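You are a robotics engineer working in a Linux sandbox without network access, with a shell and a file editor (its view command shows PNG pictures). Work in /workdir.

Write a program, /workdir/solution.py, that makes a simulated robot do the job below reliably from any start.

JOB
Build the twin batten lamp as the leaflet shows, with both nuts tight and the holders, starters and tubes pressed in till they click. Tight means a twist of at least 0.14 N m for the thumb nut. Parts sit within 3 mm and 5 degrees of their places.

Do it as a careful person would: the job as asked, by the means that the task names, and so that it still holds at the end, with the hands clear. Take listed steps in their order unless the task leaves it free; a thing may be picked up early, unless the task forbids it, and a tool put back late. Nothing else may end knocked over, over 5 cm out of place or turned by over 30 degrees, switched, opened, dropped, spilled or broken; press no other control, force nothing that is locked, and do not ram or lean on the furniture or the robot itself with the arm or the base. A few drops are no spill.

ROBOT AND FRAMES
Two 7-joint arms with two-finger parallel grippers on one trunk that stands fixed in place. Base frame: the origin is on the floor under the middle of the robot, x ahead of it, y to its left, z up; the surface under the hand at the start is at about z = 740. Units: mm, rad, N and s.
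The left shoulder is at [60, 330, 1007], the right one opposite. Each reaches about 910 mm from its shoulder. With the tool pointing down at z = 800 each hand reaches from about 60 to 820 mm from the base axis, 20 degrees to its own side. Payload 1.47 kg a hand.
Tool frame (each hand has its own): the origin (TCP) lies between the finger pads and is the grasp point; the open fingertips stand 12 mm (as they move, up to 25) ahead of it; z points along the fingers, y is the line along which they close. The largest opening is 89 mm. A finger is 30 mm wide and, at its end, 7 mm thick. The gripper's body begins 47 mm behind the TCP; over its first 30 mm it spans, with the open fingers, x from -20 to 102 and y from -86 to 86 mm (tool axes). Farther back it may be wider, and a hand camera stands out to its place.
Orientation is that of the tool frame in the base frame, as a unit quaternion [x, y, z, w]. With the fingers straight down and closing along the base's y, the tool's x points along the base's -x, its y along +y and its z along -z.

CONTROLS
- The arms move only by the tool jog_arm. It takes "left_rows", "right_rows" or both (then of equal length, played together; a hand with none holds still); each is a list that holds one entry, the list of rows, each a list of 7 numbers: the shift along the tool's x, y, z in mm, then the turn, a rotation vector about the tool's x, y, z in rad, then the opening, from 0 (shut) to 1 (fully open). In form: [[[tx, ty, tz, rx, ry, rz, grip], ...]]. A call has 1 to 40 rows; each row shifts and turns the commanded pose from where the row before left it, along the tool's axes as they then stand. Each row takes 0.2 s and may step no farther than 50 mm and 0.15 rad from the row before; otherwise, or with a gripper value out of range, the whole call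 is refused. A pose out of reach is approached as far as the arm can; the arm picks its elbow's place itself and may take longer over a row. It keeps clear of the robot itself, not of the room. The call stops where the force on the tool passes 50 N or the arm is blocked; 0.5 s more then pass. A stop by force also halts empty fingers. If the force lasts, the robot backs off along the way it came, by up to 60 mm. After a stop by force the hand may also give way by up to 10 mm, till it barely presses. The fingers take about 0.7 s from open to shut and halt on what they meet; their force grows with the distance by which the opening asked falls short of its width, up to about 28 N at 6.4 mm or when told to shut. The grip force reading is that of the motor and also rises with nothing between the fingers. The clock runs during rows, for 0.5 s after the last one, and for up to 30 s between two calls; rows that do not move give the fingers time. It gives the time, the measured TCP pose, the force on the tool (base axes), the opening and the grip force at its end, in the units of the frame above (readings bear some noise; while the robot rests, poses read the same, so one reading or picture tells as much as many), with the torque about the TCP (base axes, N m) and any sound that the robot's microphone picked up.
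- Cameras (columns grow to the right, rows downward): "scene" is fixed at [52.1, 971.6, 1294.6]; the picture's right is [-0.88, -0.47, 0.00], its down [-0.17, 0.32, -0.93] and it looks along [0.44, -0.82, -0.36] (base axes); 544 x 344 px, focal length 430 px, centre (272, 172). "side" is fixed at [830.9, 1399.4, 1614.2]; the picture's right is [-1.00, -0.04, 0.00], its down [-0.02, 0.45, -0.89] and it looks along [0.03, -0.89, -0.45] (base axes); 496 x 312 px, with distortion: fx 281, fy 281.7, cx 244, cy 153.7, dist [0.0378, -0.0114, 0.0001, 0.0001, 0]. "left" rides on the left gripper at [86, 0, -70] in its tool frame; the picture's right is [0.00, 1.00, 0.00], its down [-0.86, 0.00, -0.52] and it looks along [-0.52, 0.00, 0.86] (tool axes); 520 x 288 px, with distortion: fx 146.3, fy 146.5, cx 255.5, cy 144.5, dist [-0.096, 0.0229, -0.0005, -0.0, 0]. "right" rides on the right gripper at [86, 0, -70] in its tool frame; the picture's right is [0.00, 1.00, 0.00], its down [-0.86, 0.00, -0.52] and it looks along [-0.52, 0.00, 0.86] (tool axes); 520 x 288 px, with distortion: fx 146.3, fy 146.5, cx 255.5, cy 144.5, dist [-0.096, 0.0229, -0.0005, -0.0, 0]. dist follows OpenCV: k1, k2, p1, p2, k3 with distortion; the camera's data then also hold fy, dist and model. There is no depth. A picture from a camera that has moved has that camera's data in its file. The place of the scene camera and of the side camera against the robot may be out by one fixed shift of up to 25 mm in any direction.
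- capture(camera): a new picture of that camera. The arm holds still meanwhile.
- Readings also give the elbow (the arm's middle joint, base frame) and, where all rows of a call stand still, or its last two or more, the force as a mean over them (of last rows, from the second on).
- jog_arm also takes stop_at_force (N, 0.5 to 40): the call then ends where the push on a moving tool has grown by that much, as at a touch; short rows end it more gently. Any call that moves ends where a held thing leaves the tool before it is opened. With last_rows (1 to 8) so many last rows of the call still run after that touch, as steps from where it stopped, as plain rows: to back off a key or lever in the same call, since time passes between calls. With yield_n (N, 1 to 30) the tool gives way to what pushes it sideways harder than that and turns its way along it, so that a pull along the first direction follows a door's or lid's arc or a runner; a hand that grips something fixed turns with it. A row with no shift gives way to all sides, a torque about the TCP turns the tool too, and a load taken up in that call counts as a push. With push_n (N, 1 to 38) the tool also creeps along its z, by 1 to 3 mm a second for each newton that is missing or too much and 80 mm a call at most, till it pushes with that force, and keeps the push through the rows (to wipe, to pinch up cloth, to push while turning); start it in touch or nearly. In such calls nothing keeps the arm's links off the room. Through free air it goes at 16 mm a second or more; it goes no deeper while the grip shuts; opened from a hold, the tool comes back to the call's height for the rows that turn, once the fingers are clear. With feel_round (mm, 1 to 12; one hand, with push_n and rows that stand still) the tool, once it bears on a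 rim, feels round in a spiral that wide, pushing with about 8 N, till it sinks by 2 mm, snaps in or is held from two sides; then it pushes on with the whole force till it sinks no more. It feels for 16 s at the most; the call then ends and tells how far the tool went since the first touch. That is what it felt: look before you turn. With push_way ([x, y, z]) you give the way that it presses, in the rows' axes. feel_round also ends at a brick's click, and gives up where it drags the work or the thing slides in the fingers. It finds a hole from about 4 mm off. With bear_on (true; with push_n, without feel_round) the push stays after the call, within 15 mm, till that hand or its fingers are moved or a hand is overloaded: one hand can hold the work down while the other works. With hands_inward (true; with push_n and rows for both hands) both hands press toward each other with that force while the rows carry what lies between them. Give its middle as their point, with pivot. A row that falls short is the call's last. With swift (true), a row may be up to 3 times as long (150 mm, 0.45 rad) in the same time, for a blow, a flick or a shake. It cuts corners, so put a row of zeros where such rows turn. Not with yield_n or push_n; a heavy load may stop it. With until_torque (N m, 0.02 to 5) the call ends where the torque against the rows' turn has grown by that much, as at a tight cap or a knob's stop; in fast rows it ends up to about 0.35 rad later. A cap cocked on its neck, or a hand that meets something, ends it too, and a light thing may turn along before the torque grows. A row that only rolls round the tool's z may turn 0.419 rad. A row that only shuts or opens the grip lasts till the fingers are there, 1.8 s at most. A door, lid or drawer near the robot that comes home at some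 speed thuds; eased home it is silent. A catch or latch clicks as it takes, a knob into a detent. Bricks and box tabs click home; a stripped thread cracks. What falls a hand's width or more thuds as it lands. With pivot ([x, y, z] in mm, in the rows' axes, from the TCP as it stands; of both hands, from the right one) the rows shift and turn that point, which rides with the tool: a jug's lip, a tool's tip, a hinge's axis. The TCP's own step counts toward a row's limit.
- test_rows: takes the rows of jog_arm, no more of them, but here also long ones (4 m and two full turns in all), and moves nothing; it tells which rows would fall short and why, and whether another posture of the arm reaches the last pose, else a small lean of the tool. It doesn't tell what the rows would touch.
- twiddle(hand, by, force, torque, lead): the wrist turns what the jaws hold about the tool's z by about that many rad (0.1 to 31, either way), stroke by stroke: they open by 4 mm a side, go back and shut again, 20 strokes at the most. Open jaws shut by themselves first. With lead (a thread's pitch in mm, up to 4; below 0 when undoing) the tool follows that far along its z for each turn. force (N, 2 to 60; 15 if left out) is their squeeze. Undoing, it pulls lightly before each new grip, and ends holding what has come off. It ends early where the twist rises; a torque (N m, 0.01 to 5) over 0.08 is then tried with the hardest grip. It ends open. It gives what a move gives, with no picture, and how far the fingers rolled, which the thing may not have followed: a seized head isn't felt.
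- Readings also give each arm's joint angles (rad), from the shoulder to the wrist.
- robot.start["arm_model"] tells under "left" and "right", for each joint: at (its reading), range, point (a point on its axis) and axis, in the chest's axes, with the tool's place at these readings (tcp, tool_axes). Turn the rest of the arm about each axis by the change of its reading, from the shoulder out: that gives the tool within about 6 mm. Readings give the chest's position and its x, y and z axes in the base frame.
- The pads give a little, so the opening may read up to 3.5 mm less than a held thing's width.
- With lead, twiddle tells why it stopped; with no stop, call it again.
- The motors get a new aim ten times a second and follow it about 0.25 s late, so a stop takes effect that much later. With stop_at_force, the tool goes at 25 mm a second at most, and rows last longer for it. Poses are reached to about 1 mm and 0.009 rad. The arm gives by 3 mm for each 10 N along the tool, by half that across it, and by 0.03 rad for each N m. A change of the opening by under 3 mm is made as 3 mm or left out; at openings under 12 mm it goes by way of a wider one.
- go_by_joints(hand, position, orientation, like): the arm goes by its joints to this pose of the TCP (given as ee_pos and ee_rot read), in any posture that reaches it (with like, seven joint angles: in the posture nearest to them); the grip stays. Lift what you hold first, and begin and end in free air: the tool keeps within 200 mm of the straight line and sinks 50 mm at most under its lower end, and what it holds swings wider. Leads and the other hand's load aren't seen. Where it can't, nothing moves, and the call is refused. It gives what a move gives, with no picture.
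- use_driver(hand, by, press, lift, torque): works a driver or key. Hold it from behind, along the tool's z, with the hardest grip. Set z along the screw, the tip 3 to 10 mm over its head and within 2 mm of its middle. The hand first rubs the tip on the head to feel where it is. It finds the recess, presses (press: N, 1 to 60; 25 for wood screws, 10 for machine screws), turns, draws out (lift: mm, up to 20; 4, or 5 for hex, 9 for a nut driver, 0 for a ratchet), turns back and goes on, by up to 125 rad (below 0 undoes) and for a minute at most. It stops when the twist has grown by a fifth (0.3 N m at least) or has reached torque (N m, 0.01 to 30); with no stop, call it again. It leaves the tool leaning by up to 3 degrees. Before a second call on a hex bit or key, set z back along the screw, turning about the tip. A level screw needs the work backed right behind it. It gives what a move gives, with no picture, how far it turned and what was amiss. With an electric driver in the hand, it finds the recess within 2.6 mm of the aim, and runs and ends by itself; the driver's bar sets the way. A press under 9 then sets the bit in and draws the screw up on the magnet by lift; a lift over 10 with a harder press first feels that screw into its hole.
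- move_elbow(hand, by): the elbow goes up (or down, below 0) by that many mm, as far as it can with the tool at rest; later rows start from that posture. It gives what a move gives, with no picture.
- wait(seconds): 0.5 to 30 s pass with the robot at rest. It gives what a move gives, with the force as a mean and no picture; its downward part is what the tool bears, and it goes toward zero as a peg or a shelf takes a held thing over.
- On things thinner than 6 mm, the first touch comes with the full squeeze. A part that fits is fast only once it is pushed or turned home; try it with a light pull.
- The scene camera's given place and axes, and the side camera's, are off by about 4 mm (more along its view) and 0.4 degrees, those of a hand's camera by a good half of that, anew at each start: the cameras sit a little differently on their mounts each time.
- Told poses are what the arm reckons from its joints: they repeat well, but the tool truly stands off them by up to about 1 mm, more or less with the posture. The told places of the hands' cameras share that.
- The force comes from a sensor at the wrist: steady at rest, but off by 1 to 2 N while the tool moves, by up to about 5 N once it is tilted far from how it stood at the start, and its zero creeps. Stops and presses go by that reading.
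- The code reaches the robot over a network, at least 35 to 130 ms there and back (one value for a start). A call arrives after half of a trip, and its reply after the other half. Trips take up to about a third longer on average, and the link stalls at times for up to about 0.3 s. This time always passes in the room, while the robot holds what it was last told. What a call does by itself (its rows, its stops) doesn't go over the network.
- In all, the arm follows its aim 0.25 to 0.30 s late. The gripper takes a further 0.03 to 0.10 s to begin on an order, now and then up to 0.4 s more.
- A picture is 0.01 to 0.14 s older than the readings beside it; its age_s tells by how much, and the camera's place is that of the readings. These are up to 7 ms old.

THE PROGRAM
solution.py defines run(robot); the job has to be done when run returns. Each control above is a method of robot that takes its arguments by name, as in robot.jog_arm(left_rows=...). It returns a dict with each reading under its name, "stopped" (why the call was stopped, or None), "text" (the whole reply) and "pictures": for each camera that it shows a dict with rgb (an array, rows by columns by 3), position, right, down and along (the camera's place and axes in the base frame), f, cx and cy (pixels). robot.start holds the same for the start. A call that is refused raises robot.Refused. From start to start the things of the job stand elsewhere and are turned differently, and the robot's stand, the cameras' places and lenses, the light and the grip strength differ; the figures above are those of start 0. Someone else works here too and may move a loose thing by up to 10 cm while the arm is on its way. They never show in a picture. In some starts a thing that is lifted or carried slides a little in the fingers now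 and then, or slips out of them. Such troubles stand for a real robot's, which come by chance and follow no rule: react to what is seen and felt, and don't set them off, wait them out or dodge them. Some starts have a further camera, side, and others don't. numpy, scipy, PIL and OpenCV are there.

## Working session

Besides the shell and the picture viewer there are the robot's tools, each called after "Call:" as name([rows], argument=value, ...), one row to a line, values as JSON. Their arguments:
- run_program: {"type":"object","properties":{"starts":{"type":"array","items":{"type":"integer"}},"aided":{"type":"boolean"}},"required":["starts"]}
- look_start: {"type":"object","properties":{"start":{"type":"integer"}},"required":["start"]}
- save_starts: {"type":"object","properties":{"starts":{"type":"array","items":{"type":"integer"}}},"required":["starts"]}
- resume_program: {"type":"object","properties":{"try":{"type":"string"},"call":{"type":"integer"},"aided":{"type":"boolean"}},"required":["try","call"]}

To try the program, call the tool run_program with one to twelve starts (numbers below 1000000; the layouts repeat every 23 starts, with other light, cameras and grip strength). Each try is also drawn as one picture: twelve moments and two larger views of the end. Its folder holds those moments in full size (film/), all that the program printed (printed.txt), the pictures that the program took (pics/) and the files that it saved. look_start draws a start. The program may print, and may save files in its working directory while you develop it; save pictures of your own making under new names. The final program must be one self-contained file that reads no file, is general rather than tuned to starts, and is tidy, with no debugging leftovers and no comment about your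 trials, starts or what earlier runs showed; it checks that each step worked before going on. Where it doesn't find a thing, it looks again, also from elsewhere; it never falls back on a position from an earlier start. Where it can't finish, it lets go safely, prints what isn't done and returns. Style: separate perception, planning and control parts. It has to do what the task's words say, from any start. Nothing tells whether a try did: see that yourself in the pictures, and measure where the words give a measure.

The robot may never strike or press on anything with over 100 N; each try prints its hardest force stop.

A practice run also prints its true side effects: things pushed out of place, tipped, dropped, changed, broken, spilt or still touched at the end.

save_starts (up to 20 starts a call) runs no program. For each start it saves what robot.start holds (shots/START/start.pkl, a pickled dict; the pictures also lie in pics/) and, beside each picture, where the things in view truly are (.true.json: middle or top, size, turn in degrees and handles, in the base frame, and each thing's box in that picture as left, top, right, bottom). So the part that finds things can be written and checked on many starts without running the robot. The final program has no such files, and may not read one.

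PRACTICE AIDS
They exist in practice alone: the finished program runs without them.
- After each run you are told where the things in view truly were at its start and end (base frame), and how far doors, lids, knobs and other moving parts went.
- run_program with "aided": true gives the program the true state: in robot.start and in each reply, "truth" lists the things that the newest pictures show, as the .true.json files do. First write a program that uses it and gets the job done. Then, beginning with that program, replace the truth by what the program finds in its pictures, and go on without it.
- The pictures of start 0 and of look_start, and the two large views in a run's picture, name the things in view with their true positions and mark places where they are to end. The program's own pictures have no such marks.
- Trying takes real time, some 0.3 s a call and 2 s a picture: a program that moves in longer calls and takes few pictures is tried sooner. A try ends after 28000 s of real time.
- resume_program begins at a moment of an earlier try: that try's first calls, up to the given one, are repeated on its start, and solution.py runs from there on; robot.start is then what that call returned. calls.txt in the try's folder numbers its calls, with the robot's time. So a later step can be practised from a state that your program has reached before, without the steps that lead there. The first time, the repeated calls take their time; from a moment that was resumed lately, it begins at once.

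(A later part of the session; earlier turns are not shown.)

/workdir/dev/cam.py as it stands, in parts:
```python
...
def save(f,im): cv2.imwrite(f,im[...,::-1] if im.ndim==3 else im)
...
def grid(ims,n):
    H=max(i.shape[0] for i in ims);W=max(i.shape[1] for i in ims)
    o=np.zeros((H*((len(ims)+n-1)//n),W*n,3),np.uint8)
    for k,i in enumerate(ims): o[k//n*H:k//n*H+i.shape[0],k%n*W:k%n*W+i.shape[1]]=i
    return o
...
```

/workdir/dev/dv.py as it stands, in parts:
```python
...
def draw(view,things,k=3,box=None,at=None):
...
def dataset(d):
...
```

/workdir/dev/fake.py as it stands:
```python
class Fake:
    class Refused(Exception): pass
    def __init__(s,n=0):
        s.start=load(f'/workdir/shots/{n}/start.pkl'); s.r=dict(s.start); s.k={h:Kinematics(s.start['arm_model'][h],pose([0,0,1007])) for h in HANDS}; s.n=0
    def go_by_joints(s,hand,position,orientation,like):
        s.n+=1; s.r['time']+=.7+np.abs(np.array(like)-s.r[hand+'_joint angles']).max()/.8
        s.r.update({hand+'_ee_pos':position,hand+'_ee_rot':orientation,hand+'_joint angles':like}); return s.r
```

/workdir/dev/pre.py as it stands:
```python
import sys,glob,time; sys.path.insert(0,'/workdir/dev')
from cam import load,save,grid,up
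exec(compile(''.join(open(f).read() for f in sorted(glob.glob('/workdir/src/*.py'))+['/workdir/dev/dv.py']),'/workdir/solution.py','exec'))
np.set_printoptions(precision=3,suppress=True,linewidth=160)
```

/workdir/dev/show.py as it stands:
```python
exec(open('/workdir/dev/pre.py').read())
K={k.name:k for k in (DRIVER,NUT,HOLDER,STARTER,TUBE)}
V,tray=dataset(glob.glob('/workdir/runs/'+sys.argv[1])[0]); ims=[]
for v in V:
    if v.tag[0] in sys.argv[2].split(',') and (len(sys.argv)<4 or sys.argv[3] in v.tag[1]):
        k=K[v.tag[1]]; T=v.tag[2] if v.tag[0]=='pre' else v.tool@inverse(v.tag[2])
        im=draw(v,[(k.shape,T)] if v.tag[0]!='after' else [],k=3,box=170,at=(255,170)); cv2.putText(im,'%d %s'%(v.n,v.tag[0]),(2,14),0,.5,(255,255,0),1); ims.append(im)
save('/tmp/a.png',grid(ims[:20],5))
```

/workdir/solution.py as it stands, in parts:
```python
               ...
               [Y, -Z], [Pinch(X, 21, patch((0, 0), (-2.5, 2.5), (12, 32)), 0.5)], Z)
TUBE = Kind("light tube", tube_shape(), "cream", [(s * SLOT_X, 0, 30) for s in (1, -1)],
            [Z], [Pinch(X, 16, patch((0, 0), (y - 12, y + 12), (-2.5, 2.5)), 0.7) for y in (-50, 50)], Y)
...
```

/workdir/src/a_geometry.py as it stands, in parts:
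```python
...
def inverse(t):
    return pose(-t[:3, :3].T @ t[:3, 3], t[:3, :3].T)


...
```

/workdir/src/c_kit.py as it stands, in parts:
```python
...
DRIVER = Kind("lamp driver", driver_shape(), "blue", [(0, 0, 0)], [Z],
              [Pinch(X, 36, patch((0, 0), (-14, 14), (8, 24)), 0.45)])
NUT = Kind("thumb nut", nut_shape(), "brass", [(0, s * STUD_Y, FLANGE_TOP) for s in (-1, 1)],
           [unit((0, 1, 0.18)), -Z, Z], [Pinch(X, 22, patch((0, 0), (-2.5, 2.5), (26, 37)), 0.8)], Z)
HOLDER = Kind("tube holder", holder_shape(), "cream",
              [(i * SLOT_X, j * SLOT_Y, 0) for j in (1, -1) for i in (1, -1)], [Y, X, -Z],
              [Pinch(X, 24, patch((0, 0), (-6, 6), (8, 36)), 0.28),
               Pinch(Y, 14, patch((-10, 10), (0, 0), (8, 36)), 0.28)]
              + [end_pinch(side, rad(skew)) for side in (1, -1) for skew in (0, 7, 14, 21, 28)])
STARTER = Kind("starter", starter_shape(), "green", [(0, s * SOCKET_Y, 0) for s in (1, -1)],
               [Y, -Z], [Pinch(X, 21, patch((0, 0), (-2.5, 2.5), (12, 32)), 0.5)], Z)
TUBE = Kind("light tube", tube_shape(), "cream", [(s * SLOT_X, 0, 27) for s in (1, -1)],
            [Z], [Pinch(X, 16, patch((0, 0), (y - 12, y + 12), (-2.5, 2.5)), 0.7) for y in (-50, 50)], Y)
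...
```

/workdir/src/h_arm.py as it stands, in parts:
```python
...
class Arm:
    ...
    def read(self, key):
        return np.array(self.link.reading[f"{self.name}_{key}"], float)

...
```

```bash
cd /workdir && sed -i 's/\[(s \* SLOT_X, 0, 30) for s in (1, -1)\]/[(s * SLOT_X, 0, 27) for s in (1, -1)]/' src/c_kit.py && (OMP_NUM_THREADS=1 nohup python dev/t_plan.py > /tmp/plan.txt 2>&1 &) ; cut -c1-190 runs/013_start0/printed.txt
```

```text
light tube near [668.  64. 762.] seen with score 0.83
light tube near [722.  64. 762.] seen with score 0.83
lamp driver near [419. 385. 753.] seen with score 0.81
thumb nut near [620. 370. 764.] seen with score 0.88
thumb nut near [584. 475. 764.] seen with score 0.69
starter near [ 641. -275.  765.] seen with score 0.77
starter near [ 686. -191.  765.] seen with score 0.85
tube holder near [ 404. -125.  747.] seen with score 0.90
tube holder near [ 419. -170.  747.] seen with score 0.94
tube holder near [ 461. -308.  761.] seen with score 0.96
tube holder near [ 440. -365.  752.] seen with score 0.92
== 79 tube holder right (-46.0, -153.0, 0) 24 42 [ 461.89 -310.21  761.28]
 pre 0.74 [-0.71 -0.87 -0.13] ([461.0, -311.0, 761.0], 52.0, 90, [754.0, 768.0])
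 grip True 24.1
 lift 0.31 [ 0.35 -0.06  0.28 -0.   -0.02 -0.  ] ([462.0, -310.0, 812.0], 141.0, 90, [804.0, 819.0])
 tray 0.96 [-0.15  0.09  0.06  0.   -0.    0.  ]
 hand 0.67 [-0.2   0.76 -0.11] [-0.01 -0.03  1.  ]
 err [-0.49 -0.29 -0.4 ]
 tray 0.96 [-0.33 -0.1  -0.08  0.    0.   -0.  ]
 hand 0.57 [-0.14 -1.75  0.05] [-0.    0.04  1.  ]
 err [-0.02 -0.05 -0.06]
 touch 95 False [ 0.38 -0.15  6.04] [ 2.1 -2.1  0.5] ([499.0, -93.0, 789.0], -90.0, 1, [766.0, 813.0])
  (6.0 6 0)  (5.6 7 0)  (4.5 10 0)  (3.8 13 0)  (3.1 17 0)  (-0.7 13 1)  (-0.8 18 1)  (-1.0 22 1)  (-1.1 26 1)  (-1.3 30 1)  (-2.0 34 1) after 110 ([499.0, -93.0, 783.0], -90.0, 1, [759.0, 8
== 110 tube holder right (46.0, -153.0, 0) 24 42 [ 441.12 -357.89  759.8 ]
 pre 0.76 [0.14 1.78 0.18] ([441.0, -358.0, 761.0], 124.0, 90, [754.0, 768.0])
 grip True 24.1
 lift 0.26 [-0.55 -0.09 -0.58 -0.   -0.03 -0.  ] ([442.0, -358.0, 812.0], 165.0, 90, [804.0, 819.0])
 tray 0.96 [-0.47 -0.07 -0.24 -0.   -0.   -0.  ]
 hand 0.54 [-0.22 -1.08 -0.45] [-0.01 -0.01  1.  ]
 err [ 0.73  0.18 -0.07]
 tray 0.96 [ 0.02  0.34 -0.28 -0.   -0.   -0.  ]
 hand 0.59 [-0.14 -0.93 -0.45] [-0.   -0.02  1.  ]
 err [ 0.33 -0.16  0.17]
 touch 126 False [-0.07  0.64  6.57] [ 1.7 -1.6  1.1] ([591.0, -94.0, 789.0], -90.0, 1, [765.0, 813.0])
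  (6.6 4 1)  (6.1 8 1)  (5.4 8 1)  (5.0 12 1)  (3.8 15 1)  (1.0 10 2)  (-0.0 13 2)  (-0.1 18 2)  (-0.2 22 2)  (-0.3 26 2)  (-0.6 29 2)  (-0.8 32 2) after 142 ([591.0, -93.0, 783.0], -90.0, 1
== 142 tube holder right None 50.185555957365764 68.18555595736576 [ 404.67 -126.6   747.19]
 pre 0.89 [-0.85 -0.32 -0.1 ] ([404.0, -128.0, 747.0], 40.0, 90, [740.0, 754.0])
 grip True 49.9
 lift 0.55 [ 0.36  0.03  0.26  0.01 -0.01 -0.01] ([421.0, -169.0, 747.0], -89.0, 90, [740.0, 754.0])
 laid False 0.40379494231945046
tube holder near [355.  61. 747.] seen with score 0.90
== 163 tube holder left (-46.0, 153.0, 0) 24 42 [355.22  60.66 747.52]
 pre 0.61 [-0.25 -1.49 -0.22] ([355.0, 60.0, 747.0], 45.0, 90, [740.0, 754.0])
 grip True 24.1
 lift 0.25 [ 0.96 -0.13  0.83 -0.   -0.01 -0.  ] ([355.0, 61.0, 796.0], 142.0, 90, [789.0, 803.0])
 tray 0.95 [-0.23 -0.06 -0.46  0.    0.   -0.  ]
 hand 0.67 [-0.06 -1.65  0.41] [-0.    0.05  1.  ]
 err [ 0.42 -0.4  -0.12]
 tray 0.96 [-0.2  -0.63 -0.33  0.    0.   -0.  ]
 hand 0.64 [-0.02  2.81  0.17] [-0.01 -0.09  1.  ]
 err [-0.11  0.34 -0.25]
 touch 179 False [0.59 0.94 6.75] [-0.9 -0.4  0.7] ([500.0, 213.0, 790.0], 88.0, 0, [766.0, 813.0])
  (6.7 6 2)  (5.7 9 2)  (4.5 12 2)  (3.4 15 2)  (-0.0 10 3)  (-0.5 14 3)  (-0.6 20 3)  (-0.7 26 3)  (-0.9 31 3)  (-1.4 35 3) after 193 ([500.0, 212.0, 783.0], 88.0, 1, [759.0, 806.0])
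== 194 tube holder right None 47.0 65.0 [ 421.53 -168.34  747.04]
 pre 0.76 [-0.22 -0.42 -0.04] ([421.0, -169.0, 747.0], -89.0, 90, [740.0, 754.0])
 grip True 46.7
 lift 0.2 [ 0.24 -0.05 -0.19 -0.   -0.03 -0.  ] ([421.0, -168.0, 797.0], -80.0, 90, [790.0, 804.0])
 laid False 0.2220724291806846
tube holder near [355.  61. 747.] seen with score 0.90
== 213 tube holder left (46.0, 153.0, 0) 24 42 [355.4   60.65 746.79]
 pre 0.74 [1.35 0.11 0.01] ([355.0, 60.0, 747.0], 90.0, 90, [740.0, 754.0])
 grip True 24.1
 lift 0.18 [-0.04 -0.04 -0.11  0.   -0.03 -0.  ] ([355.0, 60.0, 797.0], -55.0, 90, [790.0, 804.0])
 tray 0.92 [ 0.3  -0.08 -0.47  0.   -0.   -0.  ]
 hand 0.6 [ 0.19 -0.    0.13] [0.   0.02 1.  ]
 err [-0.54 -0.47 -0.02]
 tray 0.93 [-0.47 -0.34 -0.57  0.   -0.   -0.  ]
 hand 0.56 [ 0.12  2.3  -0.08] [ 0.01 -0.04  1.  ]
 err [ 0.07 -0.02  0.08]
 touch 229 False [-0.03 -0.42  5.18] [-0.3 -1.   0.6] ([592.0, 213.0, 790.0], 90.0, 1, [766.0, 814.0])
  (5.1 4 3)  (4.7 8 3)  (4.5 11 3)  (2.9 12 3)  (2.2 16 3)  (-1.5 11 4)  (-1.7 15 4)  (-1.9 19 4)  (-2.0 22 4)  (-2.2 26 4)  (-2.3 30 4)  (-2.4 33 4) after 245 ([591.0, 213.0, 783.0], 90.0, 
== 246 starter right (0, 112.0, 0) 21 39 [ 647.95 -280.02  764.7 ]
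 pre 0.48 [-0.85 -1.8   0.03] ([647.0, -282.0, 764.0], -124.0, 90, [752.0, 777.0])
 grip True 20.9
 lift 0.61 [-0.89 -0.18 -0.58  0.    0.02  0.  ] ([648.0, -281.0, 815.0], -123.0, 90, [802.0, 827.0])
 tray 0.96 [-0.18 -0.08  0.01  0.   -0.    0.  ]
 hand 0.5 [-0.07 -0.52 -0.25] [-0.   -0.01  1.  ]
 err [ 0.19  0.17 -0.15]
 tray 0.97 [-0.35 -0.14 -0.04 -0.   -0.   -0.  ]
 hand 0.52 [-0.03 -0.51 -0.2 ] [-0.   -0.01  1.  ]
 err [ 0.12  0.23 -0.1 ]
 touch 262 False [-0.18  0.13  8.3 ] [ 1.8 -1.7  0.7] ([545.0, 172.0, 789.0], -103.0, 0, [768.0, 810.0])
  (8.3 4 4)  (8.2 7 4)  (8.1 10 4)  (8.1 13 4)  (8.0 15 4)  (8.1 18 4)  (8.0 20 4)  (7.7 22 4)  (7.5 24 4)  (7.0 26 4)  (6.5 28 4)  (6.2 29 4) after 278 ([550.0, 199.0, 778.0], 165.0, 90, [7
== 278 starter right None 21 39 [ 685.74 -189.42  764.72]
 pre 0.62 [-1.17 -1.55 -0.04] ([684.0, -191.0, 764.0], -137.0, 90, [752.0, 777.0])
 grip True 21.2
 lift 0.42 [-0.06 -0.22 -0.43 -0.    0.02 -0.  ] ([685.0, -190.0, 815.0], -135.0, 90, [802.0, 827.0])
 laid False -2.0584549782046224
starter near [355.  61. 751.] seen with score 0.86
== 297 starter left (0, -112.0, 0) 21 39 [354.79  61.03 750.53]
 pre 0.62 [ 1.52 -0.98  0.03] ([355.0, 60.0, 750.0], 135.0, 90, [738.0, 763.0])
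 grip True 21.2
 lift 0.31 [ 0.02 -0.05 -0.1  -0.   -0.01 -0.  ] ([353.0, 61.0, 800.0], 135.0, 90, [787.0, 813.0])
 tray 0.92 [ 0.51 -0.54 -0.1   0.   -0.    0.  ]
 hand 0.5 [-0.06 -0.22  0.19] [-0.   -0.01  1.  ]
 err [-0.75 -0.17 -0.64]
 tray 0.89 [ 0.48 -0.54 -0.19  0.   -0.   -0.  ]
 hand 0.5 [-0.05 -0.27  0.16] [-0.   -0.01  1.  ]
 err [-0.29 -0.26  0.06]
 touch 312 False [-0.39 -0.16 -0.14] [-0.7  0.2  0.5] ([545.0, -53.0, 783.0], 91.0, 1, [761.0, 804.0])
  (-0.3 4 4)  (-0.4 7 4)  (-0.5 11 4)  (-0.6 15 4)  (-1.5 17 5)  (-1.6 21 5)  (-1.7 24 5)  (-1.8 26 5)  (-1.9 30 5)  (-2.0 33 5) after 326 ([545.0, -53.0, 781.0], 91.0, 0, [760.0, 802.0])
== 326 light tube left (46.0, 0, 30) 16 34 [668.32  60.09 767.4 ]
 pre 0.91 [0.31 0.27 0.07] ([668.0, 60.0, 770.0], -90.0, 0, [762.0, 778.0])
 grip True 15.7
 lift 0.96 [ 0.02 -0.19 -1.04 -0.    0.    0.  ] ([720.0, 60.0, 770.0], -90.0, 0, [762.0, 778.0])
 tray 0.94 [ 0.42 -0.52 -0.24 -0.   -0.   -0.  ]
 hand 0.68 [-0.08  0.04 -0.36] [0.26 0.   0.97]
 err [ 0.01  0.11 -0.04]
 tray 0.94 [ 0.26 -0.21 -0.34  0.   -0.    0.  ]
 hand 0.55 [-0.07 -0.   -0.37] [0.26 0.01 0.97]
 err [-0.14  0.58 -0.05]
 touch 342 True [-0.24  0.08 -3.65] [ 0.1 -0.5  2.4] ([591.0, 60.0, 795.0], 90.0, 7, [786.0, 804.0])
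  (-3.7 5 5)  (-3.8 8 5)  (-4.0 11 5)  (-4.1 15 6)  (-4.1 18 6)  (-4.1 21 6)  (-4.1 24 6)  (-4.1 27 6)  (-4.2 30 6)  (-4.0 33 6) after 356 ([591.0, 59.0, 795.0], 90.0, 7, [786.0, 804.0])
== 356 light tube left (-46.0, 0, 30) 16 34 [720.4   58.07 764.84]
 pre 0.83 [1.2  0.02 0.11] ([720.0, 60.0, 770.0], -90.0, 0, [762.0, 778.0])
 grip True 15.9
 lift 0.93 [ 0.01 -0.31 -2.96 -0.    0.01  0.  ] ([719.0, 61.0, 820.0], -90.0, 0, [812.0, 828.0])
 tray 0.98 [ 0.68 -0.44  0.   -0.    0.   -0.  ]
 hand 0.67 [0.07 0.02 0.01] [-0.5  -0.01  0.86]
 err [-0.54 -0.1  -0.27]
 tray 0.97 [ 0.39  0.06 -0.03  0.   -0.   -0.  ]
 hand 0.45 [ 0.11 -0.    0.67] [-0.5   0.    0.87]
 err [-0.26  0.01 -0.04]
 touch 371 False [-0.06  1.61 -5.14] [-0.5  3.2  1.8] ([499.0, 59.0, 795.0], 90.0, 23, [785.0, 805.0])
  (-5.0 5 7)  (-5.1 9 7)  (-5.1 13 7)  (-5.1 16 7)  (-5.1 20 7)  (-5.2 24 7)  (-5.2 27 7)  (-5.3 31 7)  (-5.3 34 7) after 384 ([500.0, 59.0, 795.0], 90.0, 23, [785.0, 806.0])
real 662.3503713607788
```

```bash
cd /workdir && OMP_NUM_THREADS=1 python dev/show.py 013_start0 pre,lift,hover,touch,after starter
```

```text
(no output)
```

View /tmp/a.png

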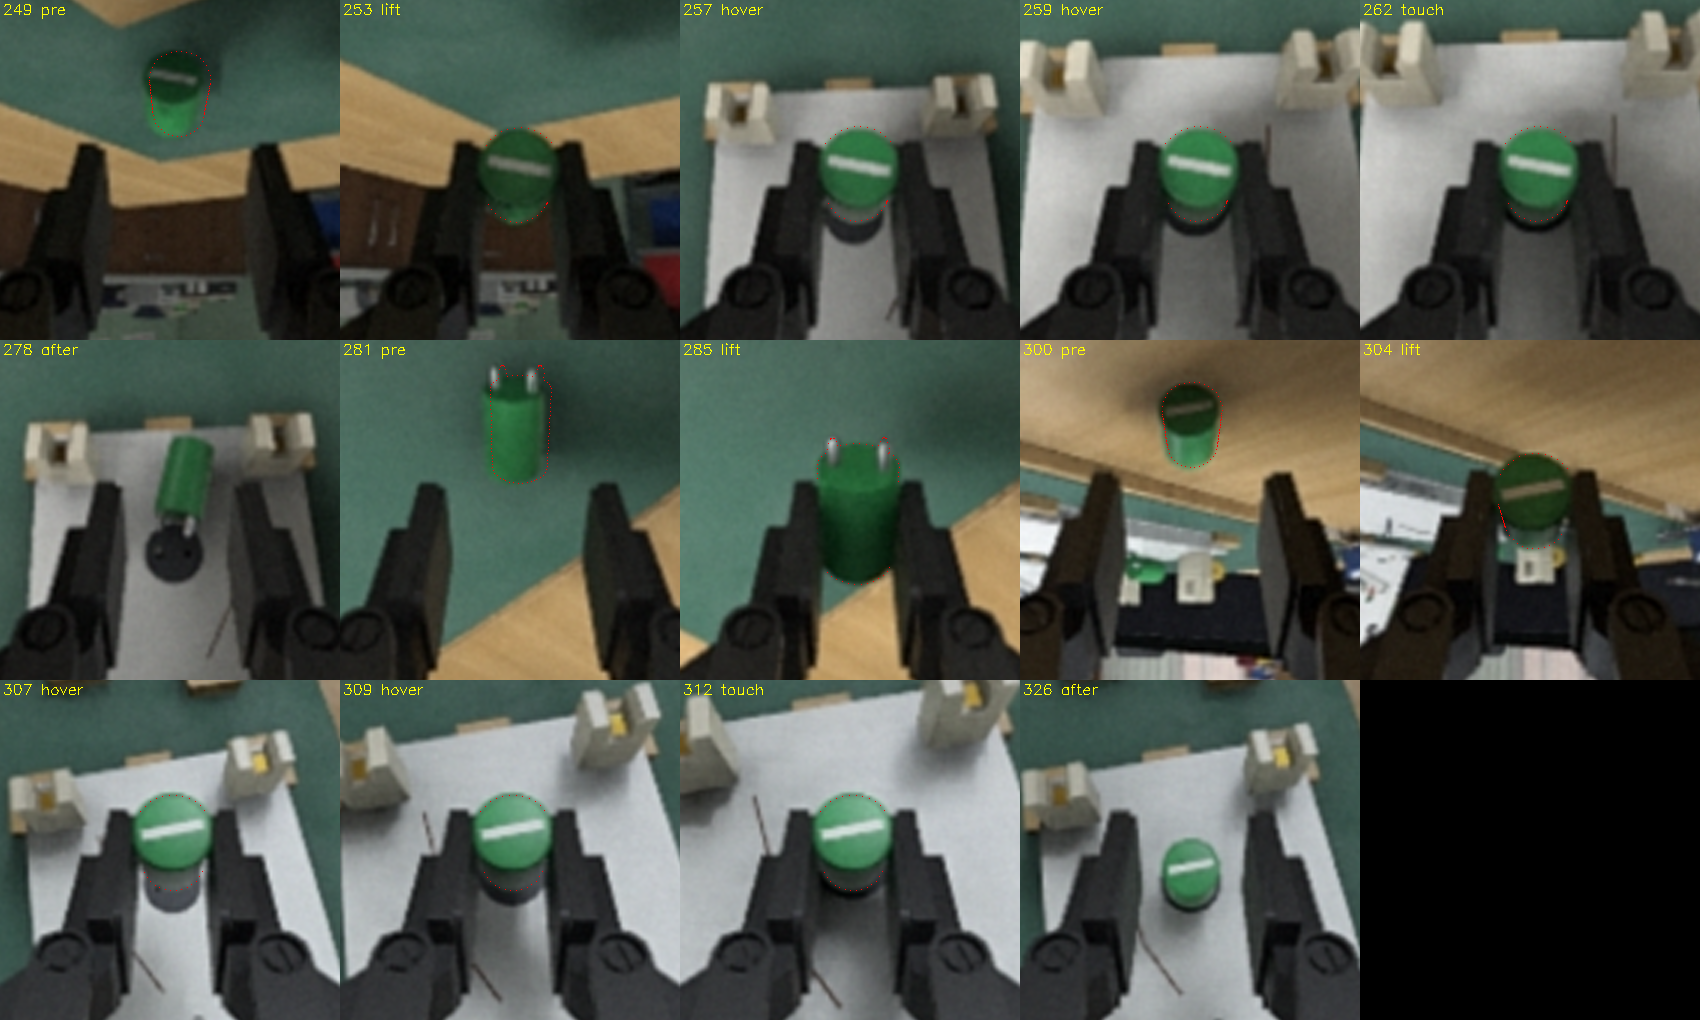

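```bash
cd /workdir && OMP_NUM_THREADS=1 python dev/show.py 013_start0 pre,lift,hover,after holder; cat /tmp/plan.txt
```

```text
0 | l11/1:0.5 | l12/68:0.1 l18/62:0.5 | r30/60:1.5 r30/60:2.3 [r0/0:1.8 w47/58 @-190,0] l23/65:1.8 [l0/1:1.5 w47/65 @-190,0] l24/65:1.9 | r36/52:1.9 [r0/1:0.2 w21/39 @-190,0] l42/48:1.8 | l0/15:0.1 l15/14:0.3 14s
1 | l0/0:0.2 | l12/68:0.7 l18/56:0.8 | r24/65:3.5 l24/66:2.0 l24/63:2.0 [r0/0:1.6 w24/42 @-190,0] r29/60:2.1 | [r0/0:0.1 w21/39 @-190,0] l42/47:1.9 [r0/0:0.2 w21/39 @-190,0] r42/48:2.0 | l17/17:0.4 l17/9:1.2 16s
2 | l14/3:0.6 | l17/63:0.5 l23/64:2.1 | r30/59:1.7 r30/60:2.3 r42/48:2.8 l26/65:2.7 | r42/48:2.7 NO | l17/17:0.9 l30/0:2.9 47s
3 | l0/0:0.2 | l6/73:1.7 l18/68:2.0 | l0/64:1.7 [l0/1:1.5 w47/65 @-190,0] r29/60:2.1 [r0/0:1.4 w47/65 @-190,0] l23/65:2.3 [r0/1:1.4 w47/65 @-190,0] r29/60:2.4 | r48/39:2.2 [r14/15:1.5 w21/32 @-190,0] l42/48:2.2 | l17/17:0.6 l17/9:3.5 17s
4 | r23/0:0.7 | l18/61:0.2 l30/49:1.4 | r30/60:2.1 l18/72:3.6 [r24/23:3.5 w24/30 @-190,0] l24/65:2.0 r36/52:3.1 | r42/46:1.8 [r0/0:0.2 w21/39 @-190,0] l42/48:1.9 | r17/17:0.4 r17/9:1.2 12s
5 | l0/0:0.4 | l18/61:0.2 l18/63:0.8 | r30/60:2.2 l24/65:2.0 [r0/0:1.4 w47/65 @-190,0] r29/60:2.4 [r1/1:1.5 w47/65 @-190,0] l23/65:2.4 | [r0/0:0.3 w21/39 @-190,0] l42/48:2.0 [r14/15:1.5 w21/32 @-190,0] l41/48:2.2 | l15/14:0.5 l17/9:2.4 18s
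6 | l0/0:0.2 | l18/68:0.9 l18/62:0.6 | r30/59:2.0 r42/47:3.5 l24/66:1.7 [r25/3:1.6 w24/42 @-190,0] l23/65:2.1 | r42/47:3.3 [r6/5:1.6 w21/32 @-190,0] l42/48:1.9 | l9/17:0.3 l17/17:0.6 11s
7 | l0/0:0.2 | l12/71:2.2 l12/67:0.9 | r24/64:2.0 l24/65:2.1 l24/66:2.2 [r0/0:1.6 w47/65 @-190,0] r29/60:2.1 | [r0/0:0.1 w21/39 @-190,0] l42/48:1.8 [r6/6:0.5 w21/39 @-190,0] l42/48:2.0 | l15/14:0.3 l17/17:0.8 14s
8 | l0/0:0.2 | l12/71:0.8 l12/71:0.8 | r30/59:2.1 r24/65:3.6 [r30/0:1.5 w24/42 @-190,0] l23/65:1.8 [r0/0:2.2 w50/68 @-190,0] l23/65:1.9 | r38/53:1.3 r42/46:2.1 | l0/14:0.0 l14/15:0.3 10s
9 | l0/0:0.2 | l11/68:0.1 l18/61:1.0 | r30/59:2.0 r24/66:1.9 [r0/1:1.6 w47/65 @-190,0] l23/65:2.0 [l0/0:1.4 w24/35 @-190,0] r29/60:2.1 | r36/53:2.3 r42/46:2.6 | l17/17:0.4 l17/10:1.2 10s
10 | l0/0:0.2 | l12/67:0.2 l18/61:1.5 | r30/60:1.4 r30/60:2.2 r30/59:2.2 [r0/0:1.5 w47/65 @-190,0] l23/65:2.0 | r36/50:2.0 [r5/4:0.4 w21/39 @-190,0] l42/47:2.0 | r17/17:0.4 r17/10:1.2 11s
11 | l0/0:0.2 | l12/68:0.2 l24/57:1.6 | r36/53:2.8 r30/59:2.3 [r0/0:1.6 w47/65 @-190,0] l23/65:1.9 [r0/1:2.2 w49/67 @-190,0] l24/65:1.9 | r42/47:1.8 r36/54:2.4 | r9/17:0.1 r15/15:0.5 10s
12 | l0/0:0.2 | l12/68:0.2 l24/56:1.3 | r18/72:3.1 l24/66:2.0 [r0/0:2.5 w50/68 @-190,-120] l24/65:1.9 [l25/1:1.6 w24/42 @-190,0] r29/60:2.0 | r36/51:1.8 r33/55:5.8 | r9/17:0.1 r14/14:0.5 31s
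13 | l0/0:0.2 | l18/63:0.2 l24/58:0.7 | l24/65:2.1 r7/60:1.3 l24/65:2.6 [r0/0:2.0 w49/67 @-190,0] r29/60:2.1 | [r0/1:0.2 w21/39 @-190,0] l42/48:2.1 [r0/1:0.2 w21/39 @-190,0] l42/47:2.0 | l0/15:0.1 l15/14:0.3 14s
14 | l10/1:0.4 | l18/63:0.2 l18/63:1.0 | r24/65:2.0 l24/66:1.9 [r27/1:1.8 w24/42 @-190,0] l23/65:2.0 [r1/0:1.6 w24/42 @-190,0] r29/60:2.1 | r42/44:1.8 [r0/2:0.2 w21/39 @-190,0] r42/48:2.1 | l17/17:0.4 l17/9:1.2 14s
15 | l0/0:0.2 | l12/67:0.2 l12/72:1.7 | r30/59:2.2 [r0/1:2.2 w50/68 @-190,0] l23/65:1.8 [l25/3:1.6 w24/42 @-190,0] l23/65:1.9 [l0/1:1.4 w47/65 @-190,0] r29/60:2.1 | r36/50:2.0 [r12/11:0.9 w21/32 @-190,0] l42/47:2.0 | l0/14:0.1 l14/15:0.3 15s
16 | l0/0:0.2 | l18/63:0.5 l12/67:0.9 | r30/59:2.5 r24/66:3.4 l30/61:1.7 [r0/0:1.4 w47/65 @-190,0] l23/65:2.5 | r42/51:2.0 [r18/18:1.2 w21/39 @-190,0] l42/48:2.2 | l15/14:0.5 l17/10:2.4 11s
17 | l11/1:0.5 | l12/69:0.1 l19/72:1.8 | l24/66:1.9 r24/65:2.0 l30/58:2.2 [r0/1:1.6 w47/65 @-190,0] r29/60:2.1 | r36/54:2.5 r48/39:2.6 | l0/15:0.0 l15/15:0.3 6s
18 | l0/0:0.2 | l12/70:1.0 [l12/11:0.4 w22/40 @-190,0] r17/61:0.2 | l36/72:3.5 r24/65:2.4 l18/72:3.8 [l0/2:1.5 w47/65 @-190,0] r29/60:2.1 | r36/52:4.8 [r0/1:0.2 w21/39 @-190,0] l42/48:1.9 | l17/17:0.4 l17/10:1.2 16s
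```

View /tmp/a.png

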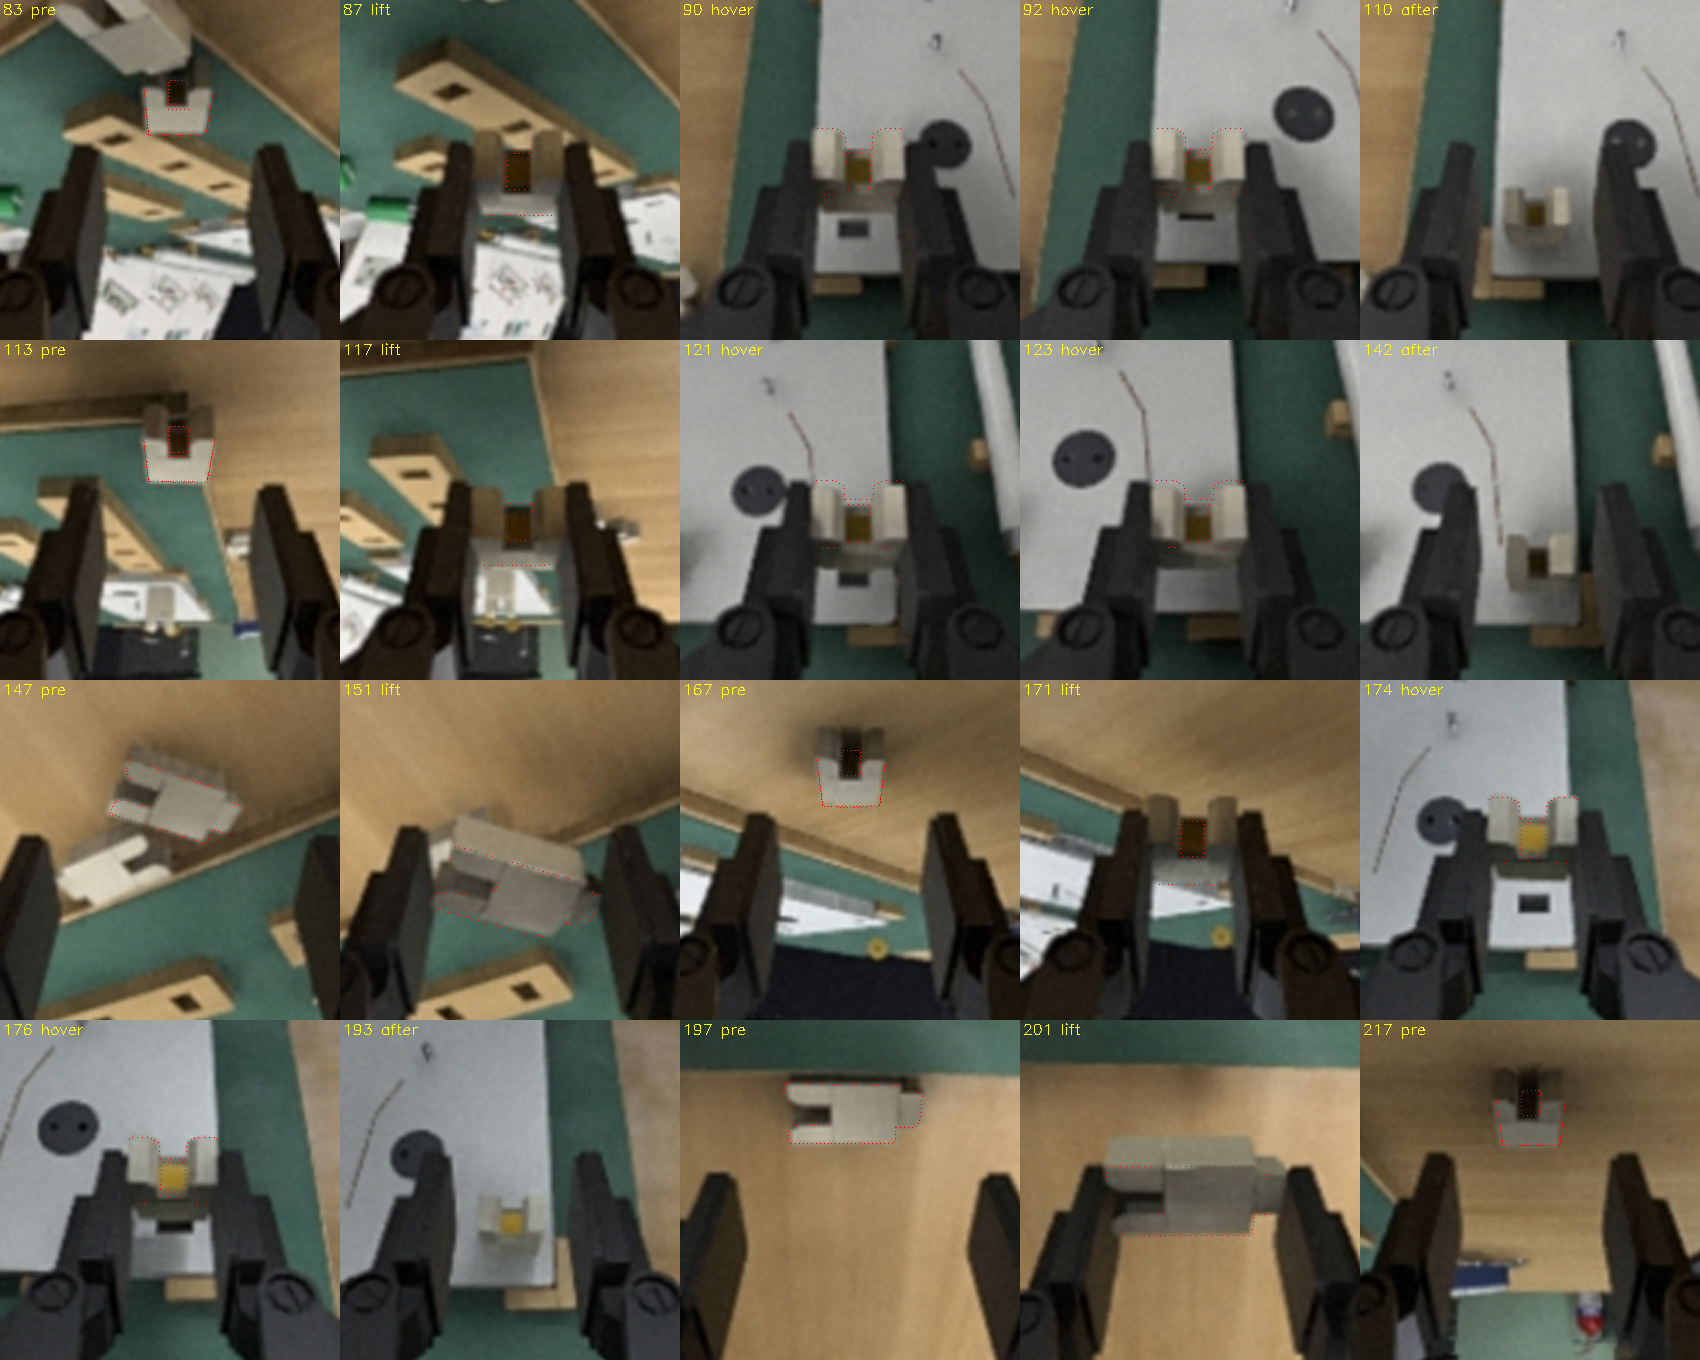

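```bash
cd /workdir && cat > dev/t_hand.py <<'EOF'
exec(open('/workdir/dev/pre.py').read())
K={k.name:k for k in (DRIVER,NUT,HOLDER,STARTER,TUBE)}
ims=[]
for d in sorted(glob.glob('/workdir/runs/'+sys.argv[1])):
  V,tray=dataset(d)
  for v in V:
    if v.tag[0]=='hover' and sys.argv[2] in v.tag[1]:
        k=K[v.tag[1]]; hold=v.tag[2]; T=v.tool@inverse(hold)
        im=draw(v,[(k.shape,T,1)],k=7,box=170,at=(257,171)); cv2.putText(im,'%s %d'%(d[-3:],v.n),(2,14),0,.5,(255,255,0),1); ims.append(im)
save('/tmp/a.png',grid(ims[::int(sys.argv[3])][:15],5))
EOF
OMP_NUM_THREADS=1 python dev/t_hand.py '013*' holder 2; tail -4 /tmp/plan.txt
```

```text
16 | l0/0:0.2 | l18/63:0.5 l12/67:0.9 | r30/59:2.5 r24/66:3.4 l30/61:1.7 [r0/0:1.4 w47/65 @-190,0] l23/65:2.5 | r42/51:2.0 [r18/18:1.2 w21/39 @-190,0] l42/48:2.2 | l15/14:0.5 l17/10:2.4 11s
17 | l11/1:0.5 | l12/69:0.1 l19/72:1.8 | l24/66:1.9 r24/65:2.0 l30/58:2.2 [r0/1:1.6 w47/65 @-190,0] r29/60:2.1 | r36/54:2.5 r48/39:2.6 | l0/15:0.0 l15/15:0.3 6s
18 | l0/0:0.2 | l12/70:1.0 [l12/11:0.4 w22/40 @-190,0] r17/61:0.2 | l36/72:3.5 r24/65:2.4 l18/72:3.8 [l0/2:1.5 w47/65 @-190,0] r29/60:2.1 | r36/52:4.8 [r0/1:0.2 w21/39 @-190,0] l42/48:1.9 | l17/17:0.4 l17/10:1.2 16s
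19 | l12/4:0.6 | l18/64:0.4 l19/70:4.0 | r30/60:2.2 r24/65:3.4 l36/70:2.8 [r0/1:1.5 w47/65 @-190,0] l24/65:2.3 | r42/48:2.1 [r16/15:2.7 w21/27 @-190,0] l42/48:2.0 | l17/17:0.9 l30/0:2.7 12s
```

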